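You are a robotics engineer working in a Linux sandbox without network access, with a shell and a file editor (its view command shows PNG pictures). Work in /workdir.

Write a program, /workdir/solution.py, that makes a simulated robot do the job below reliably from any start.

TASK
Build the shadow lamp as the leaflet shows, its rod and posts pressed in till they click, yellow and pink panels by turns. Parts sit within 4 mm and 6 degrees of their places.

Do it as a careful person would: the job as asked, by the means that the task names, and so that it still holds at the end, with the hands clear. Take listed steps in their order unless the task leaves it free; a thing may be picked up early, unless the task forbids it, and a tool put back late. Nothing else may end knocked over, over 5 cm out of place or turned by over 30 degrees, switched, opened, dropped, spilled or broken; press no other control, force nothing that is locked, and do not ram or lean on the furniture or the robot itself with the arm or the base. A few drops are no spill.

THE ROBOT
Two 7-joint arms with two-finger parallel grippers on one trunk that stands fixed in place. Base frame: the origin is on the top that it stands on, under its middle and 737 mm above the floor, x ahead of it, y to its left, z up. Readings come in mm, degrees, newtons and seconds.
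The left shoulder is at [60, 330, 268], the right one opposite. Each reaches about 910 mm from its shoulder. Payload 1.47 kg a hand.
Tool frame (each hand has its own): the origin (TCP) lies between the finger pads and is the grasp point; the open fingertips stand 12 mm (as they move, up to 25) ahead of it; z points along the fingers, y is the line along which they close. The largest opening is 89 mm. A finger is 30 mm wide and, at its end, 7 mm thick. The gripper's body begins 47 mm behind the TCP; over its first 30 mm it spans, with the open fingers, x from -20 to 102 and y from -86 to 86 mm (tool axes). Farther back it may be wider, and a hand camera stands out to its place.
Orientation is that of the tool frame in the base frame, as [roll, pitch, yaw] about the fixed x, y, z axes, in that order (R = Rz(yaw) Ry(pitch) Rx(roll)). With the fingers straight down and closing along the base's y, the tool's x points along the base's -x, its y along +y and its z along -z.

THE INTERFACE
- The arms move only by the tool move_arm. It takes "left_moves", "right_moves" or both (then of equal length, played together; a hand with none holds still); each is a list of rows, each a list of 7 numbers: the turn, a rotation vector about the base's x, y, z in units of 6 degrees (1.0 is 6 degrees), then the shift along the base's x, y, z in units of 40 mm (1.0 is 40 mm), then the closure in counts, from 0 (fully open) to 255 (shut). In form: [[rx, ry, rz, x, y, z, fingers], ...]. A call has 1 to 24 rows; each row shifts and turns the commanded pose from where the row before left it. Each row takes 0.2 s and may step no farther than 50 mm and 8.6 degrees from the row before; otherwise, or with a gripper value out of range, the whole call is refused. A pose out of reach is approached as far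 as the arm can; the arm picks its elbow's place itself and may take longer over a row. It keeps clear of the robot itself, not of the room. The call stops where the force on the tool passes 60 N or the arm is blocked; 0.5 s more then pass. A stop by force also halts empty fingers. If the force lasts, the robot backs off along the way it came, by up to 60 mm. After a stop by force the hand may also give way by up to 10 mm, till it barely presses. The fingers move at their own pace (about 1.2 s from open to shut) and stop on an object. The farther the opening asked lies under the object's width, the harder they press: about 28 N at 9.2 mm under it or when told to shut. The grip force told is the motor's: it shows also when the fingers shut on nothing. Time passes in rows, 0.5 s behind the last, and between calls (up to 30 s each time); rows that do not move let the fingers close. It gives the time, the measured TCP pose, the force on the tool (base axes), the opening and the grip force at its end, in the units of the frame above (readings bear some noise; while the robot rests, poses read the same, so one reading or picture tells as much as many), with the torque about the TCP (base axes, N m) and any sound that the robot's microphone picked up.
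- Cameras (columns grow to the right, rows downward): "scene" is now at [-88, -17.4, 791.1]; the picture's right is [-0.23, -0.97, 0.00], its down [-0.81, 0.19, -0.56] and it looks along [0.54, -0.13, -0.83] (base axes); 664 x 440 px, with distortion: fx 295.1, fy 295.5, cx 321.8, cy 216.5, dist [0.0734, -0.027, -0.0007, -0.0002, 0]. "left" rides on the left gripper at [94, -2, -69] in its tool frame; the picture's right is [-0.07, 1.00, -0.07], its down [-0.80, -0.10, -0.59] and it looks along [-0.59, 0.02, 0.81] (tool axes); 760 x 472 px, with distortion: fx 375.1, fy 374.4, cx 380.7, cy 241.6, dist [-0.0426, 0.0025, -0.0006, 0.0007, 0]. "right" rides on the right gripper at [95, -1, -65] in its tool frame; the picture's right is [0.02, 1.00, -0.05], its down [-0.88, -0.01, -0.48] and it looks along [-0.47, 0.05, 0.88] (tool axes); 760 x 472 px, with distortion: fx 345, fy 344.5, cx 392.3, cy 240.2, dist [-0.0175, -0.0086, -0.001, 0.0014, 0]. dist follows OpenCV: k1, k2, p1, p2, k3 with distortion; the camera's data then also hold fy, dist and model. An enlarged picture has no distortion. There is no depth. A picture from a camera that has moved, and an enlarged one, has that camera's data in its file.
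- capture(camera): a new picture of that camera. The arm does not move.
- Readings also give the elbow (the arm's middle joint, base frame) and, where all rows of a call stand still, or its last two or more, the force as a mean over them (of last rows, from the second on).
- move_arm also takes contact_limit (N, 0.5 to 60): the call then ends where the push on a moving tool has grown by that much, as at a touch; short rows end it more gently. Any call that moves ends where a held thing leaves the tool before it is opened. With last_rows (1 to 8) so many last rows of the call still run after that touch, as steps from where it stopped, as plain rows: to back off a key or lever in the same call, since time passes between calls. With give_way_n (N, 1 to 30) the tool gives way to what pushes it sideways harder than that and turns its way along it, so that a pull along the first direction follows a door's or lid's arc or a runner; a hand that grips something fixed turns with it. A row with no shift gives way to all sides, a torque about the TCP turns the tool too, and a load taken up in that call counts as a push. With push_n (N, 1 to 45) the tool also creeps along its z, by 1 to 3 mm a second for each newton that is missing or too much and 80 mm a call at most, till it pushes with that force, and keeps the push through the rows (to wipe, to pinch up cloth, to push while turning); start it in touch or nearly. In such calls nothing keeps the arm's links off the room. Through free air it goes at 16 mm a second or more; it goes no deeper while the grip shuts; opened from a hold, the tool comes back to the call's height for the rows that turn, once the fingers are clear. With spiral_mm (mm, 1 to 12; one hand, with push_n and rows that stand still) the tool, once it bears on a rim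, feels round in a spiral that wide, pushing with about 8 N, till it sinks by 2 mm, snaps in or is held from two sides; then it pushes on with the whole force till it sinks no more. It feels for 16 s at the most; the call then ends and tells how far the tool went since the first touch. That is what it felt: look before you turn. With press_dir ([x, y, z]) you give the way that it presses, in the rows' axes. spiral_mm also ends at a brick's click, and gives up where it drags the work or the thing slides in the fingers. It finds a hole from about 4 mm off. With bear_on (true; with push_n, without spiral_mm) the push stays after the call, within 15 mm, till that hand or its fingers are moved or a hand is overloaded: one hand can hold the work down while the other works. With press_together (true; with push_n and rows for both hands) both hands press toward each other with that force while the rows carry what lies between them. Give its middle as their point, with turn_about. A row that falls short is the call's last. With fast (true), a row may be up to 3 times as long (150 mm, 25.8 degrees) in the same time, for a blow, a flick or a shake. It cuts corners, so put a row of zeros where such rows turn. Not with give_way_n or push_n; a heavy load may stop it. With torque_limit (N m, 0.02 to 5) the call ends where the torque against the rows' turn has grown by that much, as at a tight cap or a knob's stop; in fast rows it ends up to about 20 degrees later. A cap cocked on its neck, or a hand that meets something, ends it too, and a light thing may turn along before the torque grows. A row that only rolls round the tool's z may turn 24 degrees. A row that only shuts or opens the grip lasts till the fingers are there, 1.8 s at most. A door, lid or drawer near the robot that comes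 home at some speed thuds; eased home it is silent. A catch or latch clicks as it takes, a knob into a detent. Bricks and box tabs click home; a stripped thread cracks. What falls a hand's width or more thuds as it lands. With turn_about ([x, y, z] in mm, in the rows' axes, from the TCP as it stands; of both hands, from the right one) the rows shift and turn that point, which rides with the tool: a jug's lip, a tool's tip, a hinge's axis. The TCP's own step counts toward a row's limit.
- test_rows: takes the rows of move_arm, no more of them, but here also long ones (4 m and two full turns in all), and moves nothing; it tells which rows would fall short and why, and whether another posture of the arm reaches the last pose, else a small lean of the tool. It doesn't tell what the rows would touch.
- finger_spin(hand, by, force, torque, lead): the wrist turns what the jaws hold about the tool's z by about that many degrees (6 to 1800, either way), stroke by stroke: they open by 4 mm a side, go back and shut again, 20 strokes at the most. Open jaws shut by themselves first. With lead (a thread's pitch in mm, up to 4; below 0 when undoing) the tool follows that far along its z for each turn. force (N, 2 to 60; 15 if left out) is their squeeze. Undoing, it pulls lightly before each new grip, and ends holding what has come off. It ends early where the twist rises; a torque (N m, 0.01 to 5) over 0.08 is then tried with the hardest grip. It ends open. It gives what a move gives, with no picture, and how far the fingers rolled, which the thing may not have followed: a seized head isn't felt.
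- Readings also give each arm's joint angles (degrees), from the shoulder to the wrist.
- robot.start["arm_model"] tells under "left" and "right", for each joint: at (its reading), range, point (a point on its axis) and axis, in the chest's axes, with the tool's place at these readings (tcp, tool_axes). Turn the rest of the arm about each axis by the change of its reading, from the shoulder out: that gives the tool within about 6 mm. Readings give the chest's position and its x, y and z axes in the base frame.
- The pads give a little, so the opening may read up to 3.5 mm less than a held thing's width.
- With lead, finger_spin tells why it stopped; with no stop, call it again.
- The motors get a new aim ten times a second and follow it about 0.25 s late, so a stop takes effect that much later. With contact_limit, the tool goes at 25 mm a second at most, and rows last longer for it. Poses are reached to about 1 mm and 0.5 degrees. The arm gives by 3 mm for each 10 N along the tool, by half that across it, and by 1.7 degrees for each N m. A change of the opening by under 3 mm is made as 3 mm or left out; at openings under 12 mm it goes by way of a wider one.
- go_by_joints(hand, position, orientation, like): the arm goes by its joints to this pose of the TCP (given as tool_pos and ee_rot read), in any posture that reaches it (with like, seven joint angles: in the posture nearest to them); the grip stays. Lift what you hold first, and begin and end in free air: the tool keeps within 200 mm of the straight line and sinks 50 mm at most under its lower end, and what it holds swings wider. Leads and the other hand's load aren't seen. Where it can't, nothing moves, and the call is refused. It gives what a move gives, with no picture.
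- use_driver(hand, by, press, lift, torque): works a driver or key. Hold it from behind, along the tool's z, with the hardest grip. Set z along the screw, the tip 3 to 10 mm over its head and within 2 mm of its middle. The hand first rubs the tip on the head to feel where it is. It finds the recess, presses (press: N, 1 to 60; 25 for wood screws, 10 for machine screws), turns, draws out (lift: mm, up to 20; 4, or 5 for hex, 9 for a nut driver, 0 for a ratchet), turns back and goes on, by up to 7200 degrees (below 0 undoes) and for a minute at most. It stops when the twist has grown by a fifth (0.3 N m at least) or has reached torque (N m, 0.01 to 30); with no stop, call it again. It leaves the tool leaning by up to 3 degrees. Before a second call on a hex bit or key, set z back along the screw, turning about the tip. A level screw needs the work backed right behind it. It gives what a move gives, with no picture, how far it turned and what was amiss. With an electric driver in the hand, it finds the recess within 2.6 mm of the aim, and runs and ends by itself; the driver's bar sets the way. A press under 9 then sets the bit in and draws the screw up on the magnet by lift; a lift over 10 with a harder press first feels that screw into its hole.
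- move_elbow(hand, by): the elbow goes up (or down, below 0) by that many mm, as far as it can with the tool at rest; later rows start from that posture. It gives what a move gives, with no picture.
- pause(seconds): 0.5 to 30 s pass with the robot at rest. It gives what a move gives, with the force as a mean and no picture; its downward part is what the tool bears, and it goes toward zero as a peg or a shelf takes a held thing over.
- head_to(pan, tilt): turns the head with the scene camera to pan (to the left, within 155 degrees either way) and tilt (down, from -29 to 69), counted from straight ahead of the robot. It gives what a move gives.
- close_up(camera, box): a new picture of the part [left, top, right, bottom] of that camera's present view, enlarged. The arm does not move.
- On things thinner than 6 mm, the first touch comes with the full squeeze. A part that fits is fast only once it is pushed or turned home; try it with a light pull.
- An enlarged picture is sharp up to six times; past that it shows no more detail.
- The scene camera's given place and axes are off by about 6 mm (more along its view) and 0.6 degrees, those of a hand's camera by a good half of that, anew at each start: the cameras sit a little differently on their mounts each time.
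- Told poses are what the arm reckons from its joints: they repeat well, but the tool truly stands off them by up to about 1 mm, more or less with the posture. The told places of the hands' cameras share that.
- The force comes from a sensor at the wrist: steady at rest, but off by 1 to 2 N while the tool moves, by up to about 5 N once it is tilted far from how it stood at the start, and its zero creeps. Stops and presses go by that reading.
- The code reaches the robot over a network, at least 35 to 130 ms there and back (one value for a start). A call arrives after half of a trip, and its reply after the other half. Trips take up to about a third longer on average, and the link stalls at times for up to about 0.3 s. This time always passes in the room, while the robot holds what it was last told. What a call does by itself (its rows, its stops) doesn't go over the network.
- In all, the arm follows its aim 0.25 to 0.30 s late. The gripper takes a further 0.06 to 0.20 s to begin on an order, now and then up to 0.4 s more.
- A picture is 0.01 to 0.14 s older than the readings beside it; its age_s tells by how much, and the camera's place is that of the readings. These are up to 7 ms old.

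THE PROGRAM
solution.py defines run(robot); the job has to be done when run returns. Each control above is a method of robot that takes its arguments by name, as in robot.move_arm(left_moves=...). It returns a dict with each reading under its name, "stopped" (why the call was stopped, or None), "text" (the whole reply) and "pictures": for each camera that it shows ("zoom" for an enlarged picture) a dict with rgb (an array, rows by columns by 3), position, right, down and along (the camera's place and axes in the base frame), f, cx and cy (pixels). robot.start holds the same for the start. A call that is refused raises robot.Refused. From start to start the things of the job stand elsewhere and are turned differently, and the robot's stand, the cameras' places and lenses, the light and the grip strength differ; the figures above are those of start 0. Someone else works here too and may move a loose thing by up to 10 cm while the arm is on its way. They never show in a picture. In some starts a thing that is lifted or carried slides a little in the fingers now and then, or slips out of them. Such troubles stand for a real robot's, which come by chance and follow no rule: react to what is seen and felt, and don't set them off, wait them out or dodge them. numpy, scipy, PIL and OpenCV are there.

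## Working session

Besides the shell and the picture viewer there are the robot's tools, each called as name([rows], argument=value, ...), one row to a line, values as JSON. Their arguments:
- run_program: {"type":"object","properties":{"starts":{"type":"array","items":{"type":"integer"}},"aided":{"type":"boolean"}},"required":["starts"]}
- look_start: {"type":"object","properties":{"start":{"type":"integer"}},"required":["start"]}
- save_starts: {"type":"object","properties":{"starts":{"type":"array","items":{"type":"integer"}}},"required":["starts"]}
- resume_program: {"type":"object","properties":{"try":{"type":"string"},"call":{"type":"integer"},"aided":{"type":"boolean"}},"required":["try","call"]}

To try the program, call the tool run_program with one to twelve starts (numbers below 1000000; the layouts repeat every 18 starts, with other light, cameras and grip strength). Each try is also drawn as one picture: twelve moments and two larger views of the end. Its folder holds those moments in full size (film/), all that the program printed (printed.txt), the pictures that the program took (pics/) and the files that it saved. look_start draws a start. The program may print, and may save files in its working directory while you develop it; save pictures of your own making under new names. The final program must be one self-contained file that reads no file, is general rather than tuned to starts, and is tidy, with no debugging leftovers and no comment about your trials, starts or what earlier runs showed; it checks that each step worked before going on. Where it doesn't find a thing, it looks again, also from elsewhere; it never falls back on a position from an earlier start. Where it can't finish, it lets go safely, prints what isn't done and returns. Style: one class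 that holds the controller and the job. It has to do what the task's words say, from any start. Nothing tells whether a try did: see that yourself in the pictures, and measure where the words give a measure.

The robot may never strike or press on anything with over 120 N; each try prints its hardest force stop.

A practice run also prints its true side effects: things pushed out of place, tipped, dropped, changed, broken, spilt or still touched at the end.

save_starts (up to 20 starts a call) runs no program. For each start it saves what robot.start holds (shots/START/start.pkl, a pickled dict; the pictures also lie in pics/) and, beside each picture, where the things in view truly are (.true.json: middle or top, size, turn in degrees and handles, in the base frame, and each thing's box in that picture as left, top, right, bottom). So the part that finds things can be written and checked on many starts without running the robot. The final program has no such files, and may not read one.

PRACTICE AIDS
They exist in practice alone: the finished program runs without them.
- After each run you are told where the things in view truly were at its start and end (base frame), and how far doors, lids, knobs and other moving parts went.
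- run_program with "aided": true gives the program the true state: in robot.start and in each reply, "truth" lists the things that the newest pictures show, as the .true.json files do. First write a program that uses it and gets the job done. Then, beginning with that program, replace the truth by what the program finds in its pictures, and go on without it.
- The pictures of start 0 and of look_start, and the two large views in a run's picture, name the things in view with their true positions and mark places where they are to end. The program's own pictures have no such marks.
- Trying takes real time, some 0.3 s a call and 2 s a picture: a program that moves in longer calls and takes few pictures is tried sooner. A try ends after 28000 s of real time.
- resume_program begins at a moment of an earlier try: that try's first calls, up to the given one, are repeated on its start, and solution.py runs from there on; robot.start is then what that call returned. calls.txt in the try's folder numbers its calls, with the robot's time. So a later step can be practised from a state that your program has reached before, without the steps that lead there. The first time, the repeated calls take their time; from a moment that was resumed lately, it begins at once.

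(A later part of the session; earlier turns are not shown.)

View /workdir/runs/037_start95/film.png

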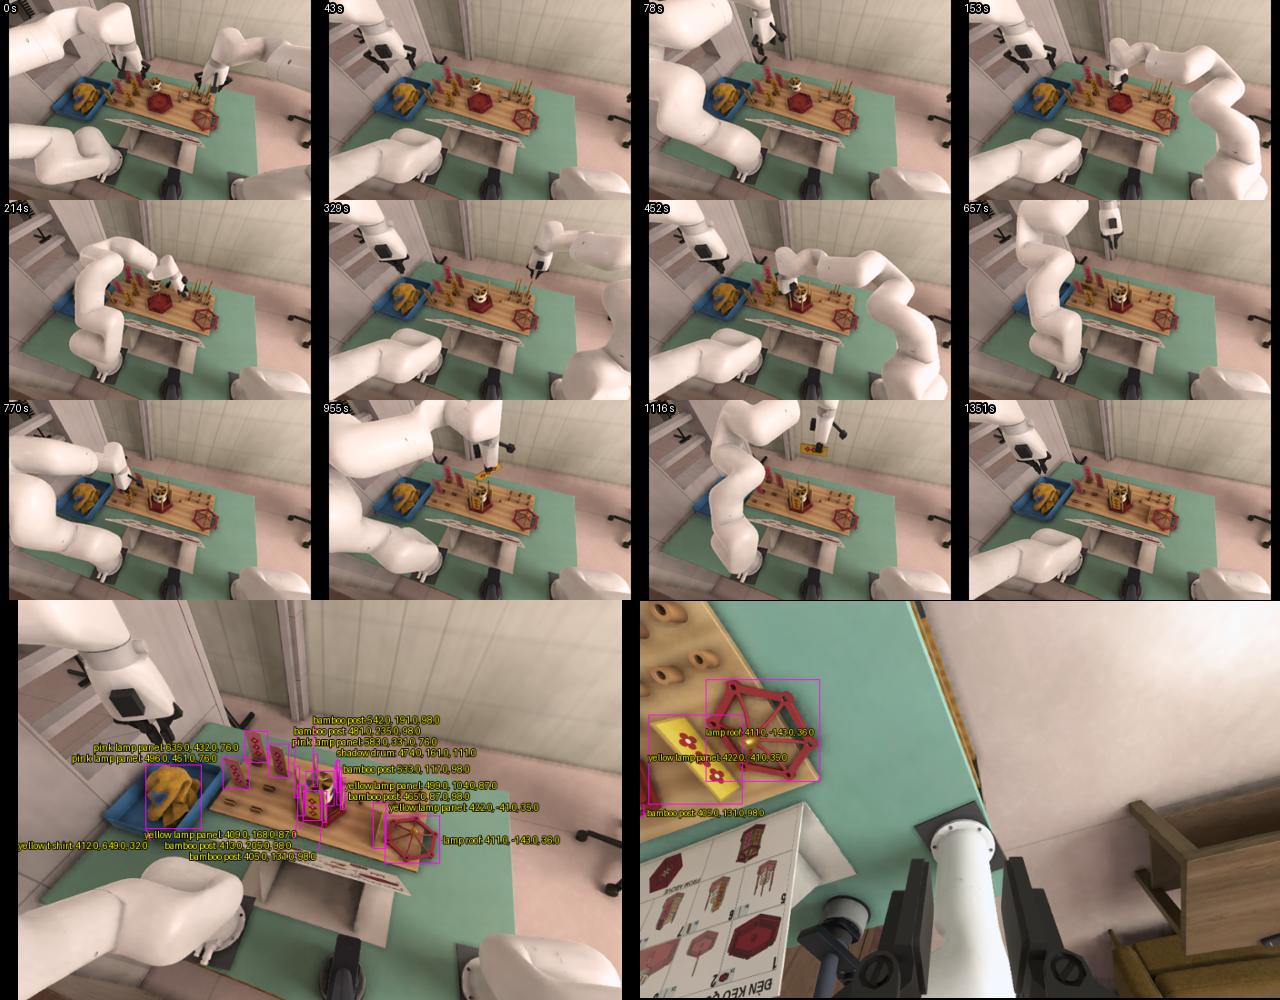

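View /workdir/runs/036_start86/film.png

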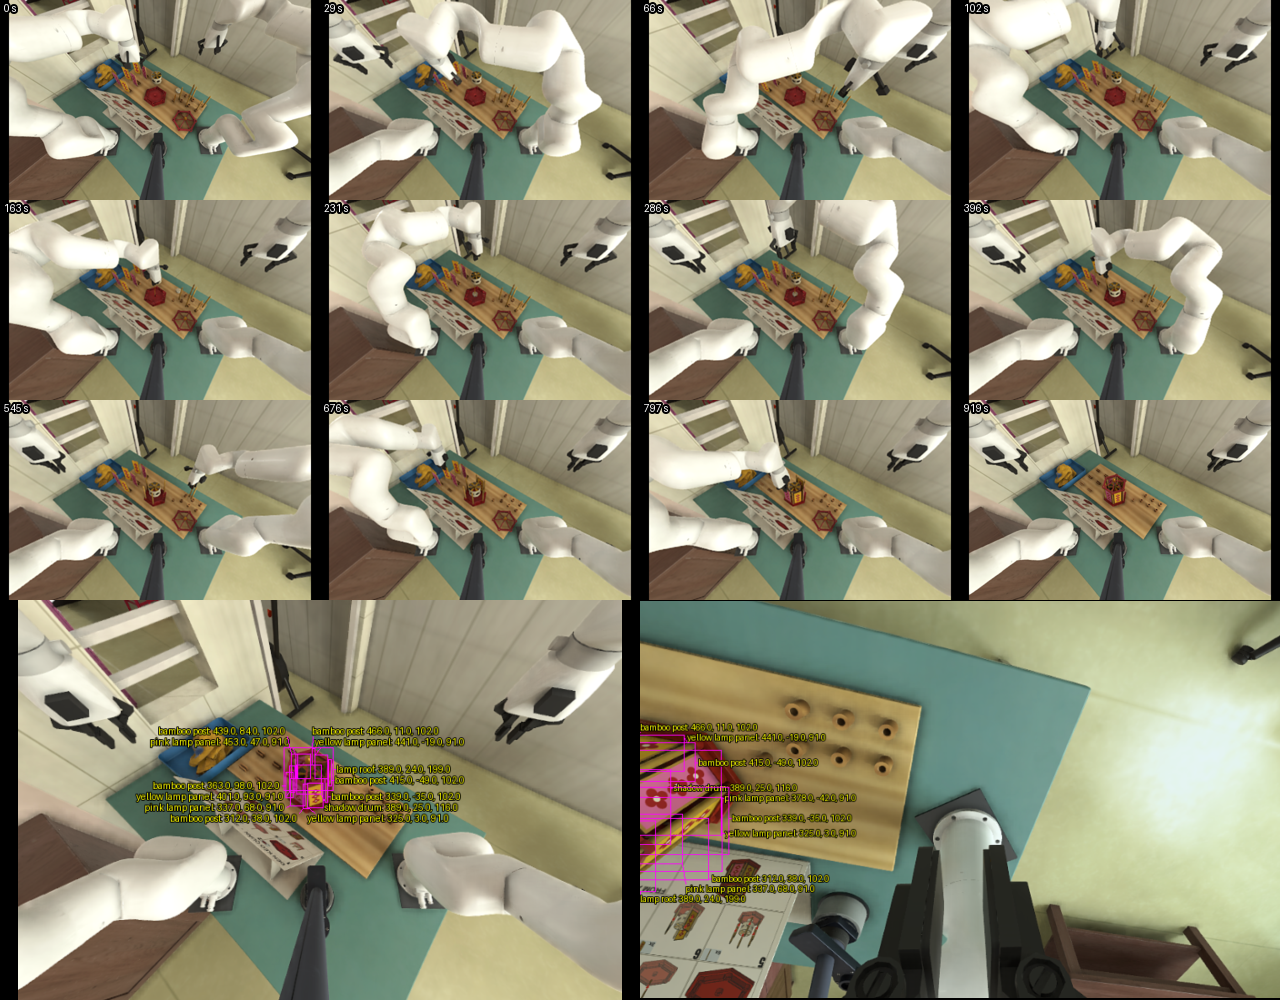

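```bash
cd /workdir && ls src && wc -l src/* && ls runs/037_start95/pics | tail -60 && tail -80 runs/037_start95/calls.txt
```

```text
a_geo.py
b_shapes.py
c_vision.py
d_robot.py
m_control.py
n_survey.py
p_job.py
  152 src/a_geo.py
  158 src/b_shapes.py
  492 src/c_vision.py
  134 src/d_robot.py
  274 src/m_control.py
  132 src/n_survey.py
  472 src/p_job.py
 1814 total
778_left.json
778_left.png
782_left.json
782_left.png
785_left.json
785_left.png
788_left.json
788_left.png
791_left.json
791_left.png
801_left.json
801_left.png
804_left.json
804_left.png
807_left.json
807_left.png
810_left.json
810_left.png
821_zoom.json
821_zoom.png
826_left.json
826_left.png
830_left.json
830_left.png
835_left.json
835_left.png
839_left.json
839_left.png
841_left.json
841_left.png
845_left.json
845_left.png
849_left.json
849_left.png
853_left.json
853_left.png
857_right.json
857_right.png
861_right.json
861_right.png
865_right.json
865_right.png
869_right.json
869_right.png
874_left.json
874_left.png
875_zoom.json
875_zoom.png
879_left.json
879_left.png
880_zoom.json
880_zoom.png
884_left.json
884_left.png
885_zoom.json
885_zoom.png
889_zoom.json
889_zoom.png
904_left.json
904_left.png
783 1190.8 s move_arm
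784 1193.8 s go_by_joints
785 1195.0 s move_arm
786 1195.1 s capture
787 1196.0 s move_arm
788 1201.0 s go_by_joints
789 1202.3 s move_arm
790 1202.4 s capture
791 1203.3 s move_arm
792 1205.4 s go_by_joints
793 1206.7 s move_arm
794 1206.8 s capture
795 1207.9 s move_arm
796 1209.9 s go_by_joints
797 1214.0 s move_arm
798 1214.1 s capture
799 1215.0 s move_arm
800 1218.0 s go_by_joints
801 1219.2 s move_arm
802 1219.4 s capture
803 1220.2 s move_arm
804 1225.4 s go_by_joints
805 1226.6 s move_arm
806 1226.8 s capture
807 1227.7 s move_arm
808 1231.7 s go_by_joints
809 1233.1 s move_arm
810 1233.3 s capture
811 1260.3 s move_arm
812 1263.2 s go_by_joints
813 1265.5 s move_arm
814 1265.6 s capture
815 1265.8 s close_up
816 1266.7 s move_arm
817 1269.4 s go_by_joints
818 1270.7 s move_arm
819 1270.8 s capture
820 1271.0 s close_up
821 1271.9 s move_arm
822 1276.7 s go_by_joints
823 1278.0 s move_arm
824 1278.1 s capture
825 1278.3 s close_up
826 1281.2 s move_arm
827 1284.1 s move_arm
828 1288.9 s move_arm
829 1289.0 s close_up
830 1289.2 s test_rows
831 1290.3 s move_arm
832 1292.1 s move_arm
833 1293.2 s move_arm
834 1294.3 s move_arm
835 1295.3 s move_arm
836 1296.4 s move_arm
837 1301.8 s move_arm
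838 1303.9 s move_arm
839 1305.0 s move_arm
840 1306.4 s move_arm
841 1307.7 s move_arm
842 1313.1 s move_arm
843 1314.0 s move_arm
844 1314.2 s capture
845 1316.7 s move_arm
846 1318.9 s go_by_joints
847 1320.2 s move_arm
848 1321.3 s move_arm
849 1322.8 s move_arm
850 1323.6 s move_arm
851 1326.4 s go_by_joints
852 1332.5 s move_arm
853 1333.8 s move_arm
854 1334.8 s move_arm
855 1335.9 s move_arm
856 1337.0 s move_arm
857 1342.4 s move_arm
858 1343.8 s move_arm
859 1345.3 s move_arm
860 1346.5 s move_arm
861 1348.6 s move_arm
862 1351.1 s go_by_joints
```

```bash
cd /workdir && cat src/p_job.py
```

```text
    # ------------------------------------------------------------ choosing a grip

    def grips(self, part):
        """The ways to hold a part: its pose in the tool frame, and what speaks against each."""
        rule = part.rule
        for tilt, offset in zip(*combinations(rule.tilts, rule.offsets)):
            turn = tool_turn(0, tilt)
            tool = frame(turn, [offset, 0, rule.grip * self.size] - turn @ UP * rule.ahead)
            lowest = apply(tool, [[-15, 0, FINGERTIP], [15, 0, FINGERTIP]])[:, 2].min()
            yield inverse(raised(tool, max(0, rule.floor * self.size - lowest))), 0.2 * abs(tilt) + 0.3 * abs(offset)

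    def side_grips(self, part):
        """The same for a part that lies: the fingertips' foremost corners reach just past its axis."""
        by_top, width = HANDLING[part.kind], part.rule.width * self.size
        taker = frame(tool_turn(np.array([0, 180])), UP * (by_top.grip * self.size + by_top.ahead))
        heights = np.arange(by_top.floor * self.size - 26, 18, -13)
        for side, tilt, roll, height in zip(*combinations((-1, 1), (0, -18, 18, -34, 34), part.rule.rolls, heights)):
            turn, skew = tool_turn(90 + roll, 90 * side + tilt), abs(wrap(roll, 90))
            corner = [-13 * np.sign(tilt), 0, FINGERTIP - drawn_back(width) - skew / 2]
            tool = frame(turn, polar(1.5 * side, 90 + roll, height) - turn @ corner + UP * turn[2, 0] * corner[0])
            room = hand_gap(taker, by_top.opening, hand_balls(tool, width)).max()
            yield inverse(tool), 1.5 * abs(tilt) + 0.2 * abs(height - heights[1]) + 0.3 * (40 - room) ** 2 + skew

    def rate(self, part, pose, held, later=False):
        """Tool poses that hold a part at this pose, all round it, and their cost for each hand."""
        rule = part.rule
        tools = pose @ frame(about_z(np.arange(0, 360, rule.symmetry))) @ inverse(held)
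        balls = self.obstacles(part, later)
        balls = balls[(np.linalg.norm(balls[:, :2] - pose[:2, 3], axis=1) < 330)
                      & (balls[:, 2] > tools[:, 2, 3].min() - 60)]
        bottom = hand_bottom(tools, rule.opening)
        floor = min(self.board[2, 3], apply(pose, part.shape.edges[:, :3])[:, 2].min())
        gap = np.minimum(hand_gap(raised(tools, 3.5 * by_its_sides(part)), rule.opening, balls)
                         + by_its_sides(part), (bottom[:, 8:].min(1) - self.board[2, 3]) / 3)
        cost = (0.25 * (14 - gap).clip(0) ** 2 + 0.1 * (25 - gap).clip(0) + 300 * (2 - gap).clip(0)
                + 60 * (floor - 1 - bottom.min(1)).clip(0))
        if by_its_sides(part):
            cost += 120 * np.abs(tools[:, 2, 1]) + 50 * (angle_between(tools[:, :3, 2], -UP) - 42).clip(0)
        if len(balls):
            for height in (0, 0.5 * rule.grip):
                sight = ball_chain([92, 0, -66], apply(held, UP * height), 0, 20)[:16]
                cost += 0.2 * (12 - load_gap(tools, sight, balls)).clip(0, 15)
        costs = {}
        for hand, shoulder in self.shoulder.items():
            margin = np.minimum.reduce([reach_margin(shoulder, raised(tools, z)) + z / 8 for z in (0, 160)])
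            room = cKDTree(self.leaflet[:, :3]).query(upper_arm(shoulder, tools))[0].min(1)
            costs[hand] = (cost + 0.1 * (40 - margin).clip(0) + 20 * (-margin).clip(0)
                           + 0.02 * np.abs(arm_posture(shoulder, tools).spin) + 0.1 * (ARM_ROOM - room).clip(0) ** 2)
        for hand, tool in self.failures:
            costs[hand] += 25 * np.exp(-(((tools - tool) / [0.6, 0.6, 0.6, 40]) ** 2).sum((1, 2)))
        return tools, costs

    def ends(self, part, seats, held):
        lift = part.rule.drop
        return [(seat, *self.rate(part, raised(self.base.pose @ seat, lift), held, True)) for seat in seats]

    def plan(self, parts, seats=(), hands=HANDS):
        """Chooses part, hand and grasp so that the hand has most room and reach at both ends."""
        choice, lying = Record(cost=np.inf), by_its_sides(parts[0])
        for held, bias in sorted((self.side_grips if lying else self.grips)(parts[0]), key=lambda grip: grip[1]):
            if bias > choice.cost:
                break
            ends = [] if lying else self.ends(parts[0], seats, held)
            for part in parts:
                picks, first = self.rate(part, part.pose, held)
                for hand in hands:
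                    spin = arm_posture(self.shoulder[hand], picks).spin[:, None]
                    onward = [(second[hand] + 0.02 * np.abs(spin - arm_posture(self.shoulder[hand], places).spin)).min(1)
                              for _, places, second in ends]
                    cost = first[hand] + np.min(onward or [0], axis=0) + bias + 2 * (hand != self.busy)
                    if cost.min() < choice.cost:
                        choice = Record(cost=cost.min(), part=part, hand=hand,
                                        grasp=inverse(part.pose) @ picks[cost.argmin()])
        return choice

    def plan_clearing(self, parts, seats):
        """Chooses how to take away a loose part that keeps the hands from the wanted ones."""
        everything = self.loose
        self.loose = sorted(everything, key=lambda other: -min(
            np.linalg.norm(middle_of(other) - middle_of(part)) for part in parts))
        while (wanted := self.plan(parts, seats)).cost > HOPELESS and self.loose:
            self.loose.pop()
        self.loose, tool = everything, (wanted.part.pose @ wanted.grasp)[None]
        blockers = [other for other in everything if other is not wanted.part
                    and hand_gap(tool, wanted.part.rule.opening, balls_at(other.pose, other.shape.balls)) < 3]
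        self.require(wanted.cost < HOPELESS and blockers, 'no hand can get at it')
        return wanted.part, min((self.plan([other]) for other in blockers), key=lambda choice: choice.cost)

    def choose_seat(self, hand, part, seats):
        """Chooses the held part's seat and how far it is turned in it."""
        options, shoulder = [], self.shoulder[hand]
        for seat, tools, costs in self.ends(part, seats, part.held):
            turning = arm_posture(shoulder, tools).spin - arm_posture(shoulder, self.pose(hand)).spin
            cost = costs[hand] + 0.02 * np.abs(turning)
            options.append((cost.min(), seat, cost.argmin() * part.rule.symmetry))
        _, part.seat, part.turned = min(options, key=lambda option: option[0])

    # ------------------------------------------------------------ picking up

    def settle(self, hand, goal, point=ORIGIN, tolerance=0.35):
        """Moves to a pose, then nudges until the point that rides with the tool is where it should be."""
        self.require(self.move(hand, goal, step=12, rest=1), 'the hand met something')
        for _ in range(4):
            error = apply(goal, point) - apply(self.pose(hand), point)
            if np.linalg.norm(error * [1, 1, 0.3]) < tolerance:
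                break
            self.send(hand, [[0, 0, 0, *error], np.zeros(6)])

    def sight_part(self, hand, part):
        """Measures a loose part from close above and, if the other hand has it, from there too."""
        corners = apply(part.pose, part.shape.edges[:, :3])
        views, leeway = [self.look(hand, corners)], [part.rule.lean] * 2 + [1, 2.5, 2.5, 0.5]
        if self.giver:
            views, leeway = views + [self.look(self.giver, slack=0.7)], [3, 3, 3, 2.5, 2.5, 2.5]
        found = refit(part.shape, part.pose, views, leeway, self.others(part) + self.holders)
        self.require(found.support > 0.4, 'it is not where it was')
        part.pose = found.pose

    def pick(self, choice):
        """Comes down on a part and shuts the fingers on it."""
        self.require(choice.cost < HOPELESS, 'no hand can get at it')
        hand, part, rule = choice.hand, choice.part, choice.part.rule

        def short_by(distance):
            tool = part.pose @ choice.grasp
            return shifted(tool, distance * (-tool[:3, 2] if by_its_sides(part) else part.pose[:3, 2]))

        self.attempt, above = (hand, short_by(0)), short_by(rule.look)
        if by_its_faces(part):
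            beside = above @ frame(place=[[0, -55, 0], [0, 55, 0]])
            above = beside[np.minimum(reach_margin(self.shoulder[hand], beside) + 20,
                                      hand_gap(beside, rule.opening, self.obstacles())).argmax()]
        self.grip(hand, rule.opening)
        self.travel(hand, within_reach(self.shoulder[hand], raised(above, 100 * by_its_sides(part))))
        if by_its_sides(part):
            self.require(self.move(hand, *self.leg(hand, self.pose(hand), above), rest=1, contact_limit=10),
                         'the hand met something')
        self.sight_part(hand, part)
        self.check_reach(hand, short_by(rule.look - 8), short_by(0))
        self.move(hand, short_by(rule.look - 8))
        self.settle(hand, short_by(rule.clear), UP * 15, 0.7)
        if not by_its_sides(part):
            self.require(self.move(hand, short_by(2), step=5, contact_limit=4), 'the fingers met something')
            self.settle(hand, short_by(0), UP * 15, 0.5)
        elif not self.move(hand, short_by(-6), step=1.6, contact_limit=3):
            self.require(apply(inverse(short_by(5.5)), self.pose(hand)[:3, 3])[2] > 0, 'the fingers met something')
            room = 0.8 + drawn_back(rule.opening) - drawn_back(rule.width * self.size)
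            self.move(hand, raised(self.pose(hand), room), rest=1)
        part.taken, part.tries = self.pose(hand), 0
        self.grip(hand, 0)
        self.require(self.holds(hand, part), 'the fingers missed it')
        part.held = gripped(part, inverse(part.taken) @ part.pose)
        self.load, self.loose = part, [other for other in self.loose if other is not part]

    def holds(self, hand, part):
        return abs(self.width(hand) + 0.5 - part.rule.width * self.size) < 2 + by_its_sides(part)

    def lift(self, hand):
        self.require(self.move(hand, raised(self.pose(hand), 12), step=6), 'it slipped out')

    def hold_out(self, giver, taker, part):
        """Holds a part out high above the work, its top slanting up toward the other arm."""
        toward = unit(self.shoulder[taker] - self.shoulder[giver])
        x, y, yaw, tilt = combinations((330, 380, 430), (-100, 0, 100), (-90, 90), range(-60, 61, 10))
        tools = frame(tool_turn(yaw, tilt), np.c_[x, y, 0 * x + HIGH])
        merit = (0.1 * np.linalg.norm(tools[:, :2, 3] - self.base.pose[:2, 3], axis=1) - 0.03 * tilt ** 2
                 - 0.2 * angle_between(tools[:, :3, :3] @ part.held[:3, 2], UP + 0.8 * toward) ** 2)
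        self.travel(giver, within_reach(self.shoulder[giver], tools[merit.argmax()]))
        pads = self.pose(giver) @ frame(place=UP * 20)
        view = self.look(giver)
        found = best(refit(part.shape, pads @ twist([2 * roll, tilt, 0, slide, 0, -20]) @ part.held, [view],
                           [2, 3, 0.5, 3, 0.5, 1], (), pads)
                     for roll, tilt, slide in itertools.product((0, -6, 6), repeat=3))
        self.require(found.support > 0.35, 'it has shifted in the fingers')
        part.pose = found.pose

    def hand_over(self, giver, part, seats):
        """Passes a part that is held by its sides to the other hand, which takes it by its top."""
        taker = HANDS[giver == HANDS[0]]
        self.lift(giver)
        self.hold_out(giver, taker, part)
        self.giver, self.busy, self.load = giver, None, None
        try:
            choice = self.plan([Record(**{**vars(part), 'rule': HANDLING[part.kind]})], seats, [taker])
            self.travel(taker, within_reach(self.shoulder[taker], part.pose @ raised(choice.grasp, 200)))
            self.pick(choice)
        finally:
            self.giver = None
            if not self.load:
                self.grip(taker, 30)
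                self.move(taker, shifted(self.pose(taker), 150 * part.pose[:3, 2]))
                self.park(taker)
                self.busy, self.load = giver, part
        self.grip(giver, part.rule.opening)
        self.move(giver, self.pose(giver) @ frame(place=UP * -150))
        self.park(giver)
        self.busy = taker

    def set_down(self, hand, part, away_from):
        """Puts the held part on a free spot, standing or lying as it was picked up, or else back."""
        pose, balls, options = part.taken @ part.held, self.obstacles(), [(np.inf, part.taken)]
        if not by_its_sides(part):
            pose = frame(about_z(bearing(pose[:3, 0])))
        sunk = (part.shape.edges[:, :3] @ pose[2, :3]).min()
        for x, y, yaw in zip(*combinations(range(-300, 301, 30), range(-120, 121, 30), (0, 90))):
            spot = frame(about_z(yaw) @ pose[:3, :3], apply(self.board, [x, y, -sunk]))
            room = load_gap(spot[None], part.shape.balls, balls)[0]
            on_board = np.abs(apply(inverse(self.board) @ spot, part.shape.edges[:, :3])[:, :2]) < BOARD - 10
            if room > 8 and on_board.all(1).mean() > 0.65:
                tools, costs = self.rate(part, spot, part.held)
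                nearness = np.clip([220, 170] - np.linalg.norm(
                    (spot[:3, 3] - [away_from, self.base.pose[:3, 3]])[:, :2], axis=1), 0, None)
                options.append((costs[hand].min() - room + nearness @ [1, 0.4], tools[costs[hand].argmin()]))
        tool = min(options, key=lambda option: option[0])[1]
        self.travel(hand, raised(tool, 35))
        self.settle(hand, raised(tool, 28), part.held[:3, 3])
        self.move(hand, raised(tool, -5), step=1, contact_limit=2.5)
        part.pose = tool @ part.held
        self.loose.append(part)
        self.let_go(hand)

    # ------------------------------------------------------------ putting in

    def tool_for(self, part, offset=ORIGIN):
        """The tool's pose that brings the held part to its seat plus the offset."""
        return self.base.pose @ part.seat @ frame(about_z(part.turned), offset) @ inverse(part.held)

    def height_over_seat(self, hand, part):
        return (self.pose(hand) @ part.held - self.base.pose @ part.seat)[2, 3]

    def fit_lamp(self, views, leeway, part):
        """Fits the base with the rod and posts that are fast in it."""
        fast = [placed(other.shape, other.seat) for other in self.built if other.kind in STICKS]
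        others = self.loose + [other for other in self.built if other.kind not in STICKS] + [part]
        return refit(merged(self.base.shape, *fast), self.base.pose, views, leeway, others)

    def views_from_head(self, part):
        """The head's picture of the lamp, brought in line with the lamp's pose; none if the arm hides it."""
        view = self.look('scene', apply(self.base.pose, UP * 100), 125, slack=0.7)
        seen = self.fit_lamp([view], [0.3, 0.3, 0.3, 2, 2, 2], part)
        view.pose = self.base.pose @ inverse(seen.pose) @ view.pose
        return [view] if seen.support > 0.3 and seen.count > 60 else []

    def sight_seat(self, hand, part):
        """Measures the base and, in the same pictures, the part in the fingers, which may have slid."""
        tool, seat = self.pose(hand), self.base.pose @ part.seat
        part.pose = tool @ part.held
        views = [self.look(hand), self.look(hand, tool[:3, 3], 36),
                 self.look(hand, apply(seat, UP * 20), 45) if part.kind in SLENDER
                 else self.look(hand, self.base.pose[:3, 3], 100)]
        found = self.fit_lamp(views[::2], [0.003, 0.003, 1, 2, 2, 0.3], part)
        self.require(found.support > 0.45, 'the base is not where it was')
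        self.set_base(found.pose)
        found = fit_in_hand(part, tool, views + self.views_from_head(part), self.others(None))
        self.require(found.support > 0.35, 'it has shifted in the fingers')
        part.pose, part.held = found.pose, inverse(tool) @ found.pose

    def lower(self, hand, part, aside):
        """Lowers the held part from its seat's rim; if it jams just inside, rocks it to and fro."""
        rule = part.rule
        depth = rule.drop or -1.5
        self.move(hand, self.tool_for(part, aside + UP * depth), step=3, contact_limit=4)
        for way in (1, -1, -1, 1):
            height = self.height_over_seat(hand, part)
            if not rule.home < height < rule.entry * self.size - 0.3:
                break
            self.send(hand, [[0, 0, 0, 0, 0, -1.5]] + [[0, 0, 0.25 * way, 0, 0, -0.3]] * 6, contact_limit=8)
            self.move(hand, raised(self.pose(hand), depth - self.height_over_seat(hand, part)), step=3,
                      contact_limit=4)

    def insert(self, hand, part):
        """Lowers the held part into its seat; where it meets the rim, looks anew and tries round about."""
        rule = part.rule
        entry = UP * rule.entry * self.size
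        hover = entry + [0, -10.5 * (part.kind == 'panel'), 22]
        self.attempt, self.clicked = (hand, self.tool_for(part)), False
        self.lift(hand)
        self.travel(hand, self.tool_for(part, hover))
        for aside in [ORIGIN, ORIGIN] + [polar(1.2, a) for a in (180, 0, 90, 270)]:
            self.sight_seat(hand, part)
            self.check_reach(hand, self.tool_for(part, UP * rule.drop))
            self.move(hand, self.tool_for(part, hover - UP * 6), self.tool_for(part, aside + entry + UP * 16))
            if self.move(hand, self.tool_for(part, aside + entry + UP * 3), step=5, contact_limit=4):
                self.settle(hand, self.tool_for(part, aside + entry + UP * 2.5), part.held[:3, 3])
                self.lower(hand, part, aside)
            self.require(self.holds(hand, part), 'it slipped out')
            height = self.height_over_seat(hand, part)
            if height < rule.home:
                return
            self.move(hand, raised(self.pose(hand), hover[2] + 4 - height), step=12, rest=1)
            self.move(hand, self.tool_for(part, hover + UP * 4), rest=1)
        self.require(False, 'it does not go in')

    def press(self, hand, limit, depth):
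        """Pushes straight down in small steps until the part clicks or the force is reached."""
        start, idle, gone = self.pose(hand), self.force(hand), np.zeros(3)
        for _ in range(30):
            load, moved = self.force(hand) - idle, (self.pose(hand) - start)[:3, 3]
            if self.clicked or load[2] > limit or moved[2] < -depth:
                break
            step = np.append(0.15 * load[:2] - moved[:2], -2.0)
            gone += step
            if not self.send(hand, [[0, 0, 0, *step]]):
                return
        if gone.any():
            self.send(hand, [[0, 0, 0, *-gone / 4]] * 4)

    def press_on_tip(self, hand, part):
        """Presses a rod or post home with the shut fingertips; if it leans, they first draw it upright."""
        over_tip = UP * (part.shape.edges[:, 2].max() + 3)
        turn = tool_turn(bearing(self.pose(hand)[:3, 0]))
        goal = frame(turn, apply(part.pose, over_tip) + UP * FINGERTIP)
        righting = apply(self.base.pose @ part.seat, over_tip)[:2] - goal[:2, 3]
        self.grip(hand, 0)
        self.move(hand, raised(goal, 8))
        self.settle(hand, goal, UP * FINGERTIP, 0.5)
        if np.linalg.norm(righting) > 4:
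            self.send(hand, np.outer([0] * 3 + [1 / 8] * 8, [0, 0, 0, *righting, 0]), push_n=4)
        self.press(hand, 40, 16)
        self.move(hand, raised(self.pose(hand), 20))

    def place(self, hand, part, seats):
        part.pose = self.pose(hand) @ part.held
        part.seat = self.seat_of(part, seats)
        if part.seat is None:
            self.choose_seat(hand, part, seats)
            self.insert(hand, part)
        if part.kind in STICKS:
            self.press(hand, 6, 3)
        self.let_go(hand)
        part.pose = self.base.pose @ part.seat
        if part.kind == 'panel':
            beside = shifted(self.pose(hand), part.pose[:3, :3] @ [0, -45, 20])
            self.move(hand, *self.leg(hand, self.pose(hand), beside), rest=1)
        views = [self.look(hand, apply(part.pose, part.shape.edges[:, :3])), *self.views_from_head(part)]
        self.require(self.sits(part, views) or self.clicked, 'it does not sit in its place')
        if part.kind in STICKS and not self.clicked:
            self.press_on_tip(hand, part)
            self.require(self.clicked, 'it did not click')
        self.mark_built(part)

    def seat_of(self, part, seats):
        return next((seat for seat in seats if self.in_seat(part, seat)), None)

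    def mark_built(self, part):
        self.loose, self.clicked = [other for other in self.loose if other is not part], False
        self.built.append(part)
        self.set_base(self.base.pose)

    def let_go(self, hand):
        rule, self.load = self.load.rule, None
        self.grip(hand, rule.opening)
        self.move(hand, *self.leg(hand, self.pose(hand), raised(self.pose(hand), rule.leave)))

    # ------------------------------------------------------------ the job

    def survey(self, views=()):
        """Looks over the board, each time from somewhat other places."""
        spots = [0] if self.load or not self.steps_left() else [-230, 230] if views else [-230, 0, 230]
        aside = polar(min(60, 20 * self.surveys), 140 * self.surveys, 70)
        zones = [apply(self.board, aside + [x, 0, 0]) for x in spots]
        zones.sort(key=lambda zone: self.nearer_hand(zone) != self.busy)
        self.surveys += 1
        self.find_parts(list(views) + [view for zone in zones for view in self.views_of(zone)])

    def steps(self):
        """The leaflet's steps: the name of the part and its seats, in the base's frame."""
        def seats(height, radius=0.0, angles=(-90,)):
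            return [frame(about_z(a + 90), self.size * polar(radius, a, height)) for a in angles]
        return [('rod', seats(11.8)), ('ring', seats(23.3)), ('drum', seats(61)),
                ('post', seats(11.8, 75, range(0, 360, 60))),
                ('yellow panel', seats(11.8, 64.95, range(30, 360, 120))),
                ('pink panel', seats(11.8, 64.95, range(90, 360, 120))), ('roof', seats(155.8))]

    def vacant(self, seats):
        return [seat for seat in seats if not any(np.allclose(seat, part.seat) for part in self.built)]

    def steps_left(self):
        return [(name, self.vacant(seats)) for name, seats in self.steps() if self.vacant(seats)]

    def build_one(self, name, seats):
        if self.load:
            self.load.tries += 1
            if self.load.name != name or self.load.tries > 2:
                return self.set_down(self.busy, self.load, self.base.pose[:3, 3])
        else:
            parts = [part for part in self.loose if part.name == name]
            self.require(parts, 'it was not found')
            for part in parts:
                part.seat = self.seat_of(part, seats)
                if part.seat is not None and part.kind not in STICKS:
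                    return self.mark_built(part)
            parts = ([part for part in parts if part.seat is not None]
                     or [part for part in parts if not is_lying(part)]
                     or [part for part in parts if part.rule == parts[0].rule])
            choice = self.plan(parts, seats)
            if choice.cost > HOPELESS:
                wanted, choice = self.plan_clearing(parts, seats)
                self.pick(choice)
                self.lift(choice.hand)
                return self.set_down(choice.hand, choice.part, middle_of(wanted))
            self.pick(choice)
        if by_its_sides(self.load):
            self.hand_over(self.busy, self.load, seats)
        self.place(self.busy, self.load, seats)

    def recover(self):
        """After a mishap: frees the hand, unless it still has its part, and looks over the board again."""
        hand = self.busy or HANDS[0]
        self.send(hand, np.zeros((3, 6)))
        self.feet = []
        if self.load and not self.holds(hand, self.load):
            self.feet, self.load = [(self.pose(hand) @ self.load.held)[:3, 3]], None
        if not self.load and self.closure[hand] == 255:
            self.grip(hand, self.width(hand) + 14)
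        self.survey()

    def assemble(self):
        """Takes the steps in their order, recovering from mishaps, and checks the whole lamp at the end."""
        effort, in_doubt, trouble = np.zeros(PARTS + 1), False, 'it does not stay in its place'
        while in_doubt or self.steps_left():
            done, self.attempt = len(self.built), None
            effort[done] += 1 if in_doubt else 0.25
            self.require(effort[done] < 10, trouble)
            try:
                if in_doubt:
                    self.recover()
                    in_doubt = False
                else:
                    self.build_one(*self.steps_left()[0])
                    in_doubt = not self.steps_left()
            except (RuntimeError, ValueError, self.robot.Refused) as error:
                trouble = str(error)
                print(f'Trouble with part {done + 1} of {PARTS}: {trouble}.')
                in_doubt |= trouble != OUT_OF_REACH
                self.failures += [self.attempt] if self.attempt else []

    def get_bearings(self):
        """Parks the arms and finds the work; where it is not found, the head turns and looks again."""
        for pan in (0, 25, -25, None):
            for hand in HANDS:
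                self.park(hand)
            try:
                return self.survey(self.find_workplace())
            except RuntimeError as error:
                self.require(pan is not None, str(error))
                self.reply = self.robot.head_to(pan=pan, tilt=55)

    def give_up(self, trouble):
        """Tells what is left to do, and puts down what is in the hand."""
        left = [f'{len(seats)} x {name}' for name, seats in self.steps_left()] if self.base else ['all']
        print(f'Not done: {", ".join(left)} ({trouble}).')
        for _ in range(3):
            if self.load:
                try:
                    self.set_down(self.busy, self.load, self.base.pose[:3, 3])
                except RuntimeError as error:
                    print(f'The {self.load.name} could not be put down ({error}).')

    def run(self):
        try:
            self.get_bearings()
            self.assemble()
            print('The lamp is built.')
        except Exception as error:
            self.give_up(error)
        if self.busy:
            self.park(self.busy)


def run(robot):
    LampBuilder(robot).run()
```

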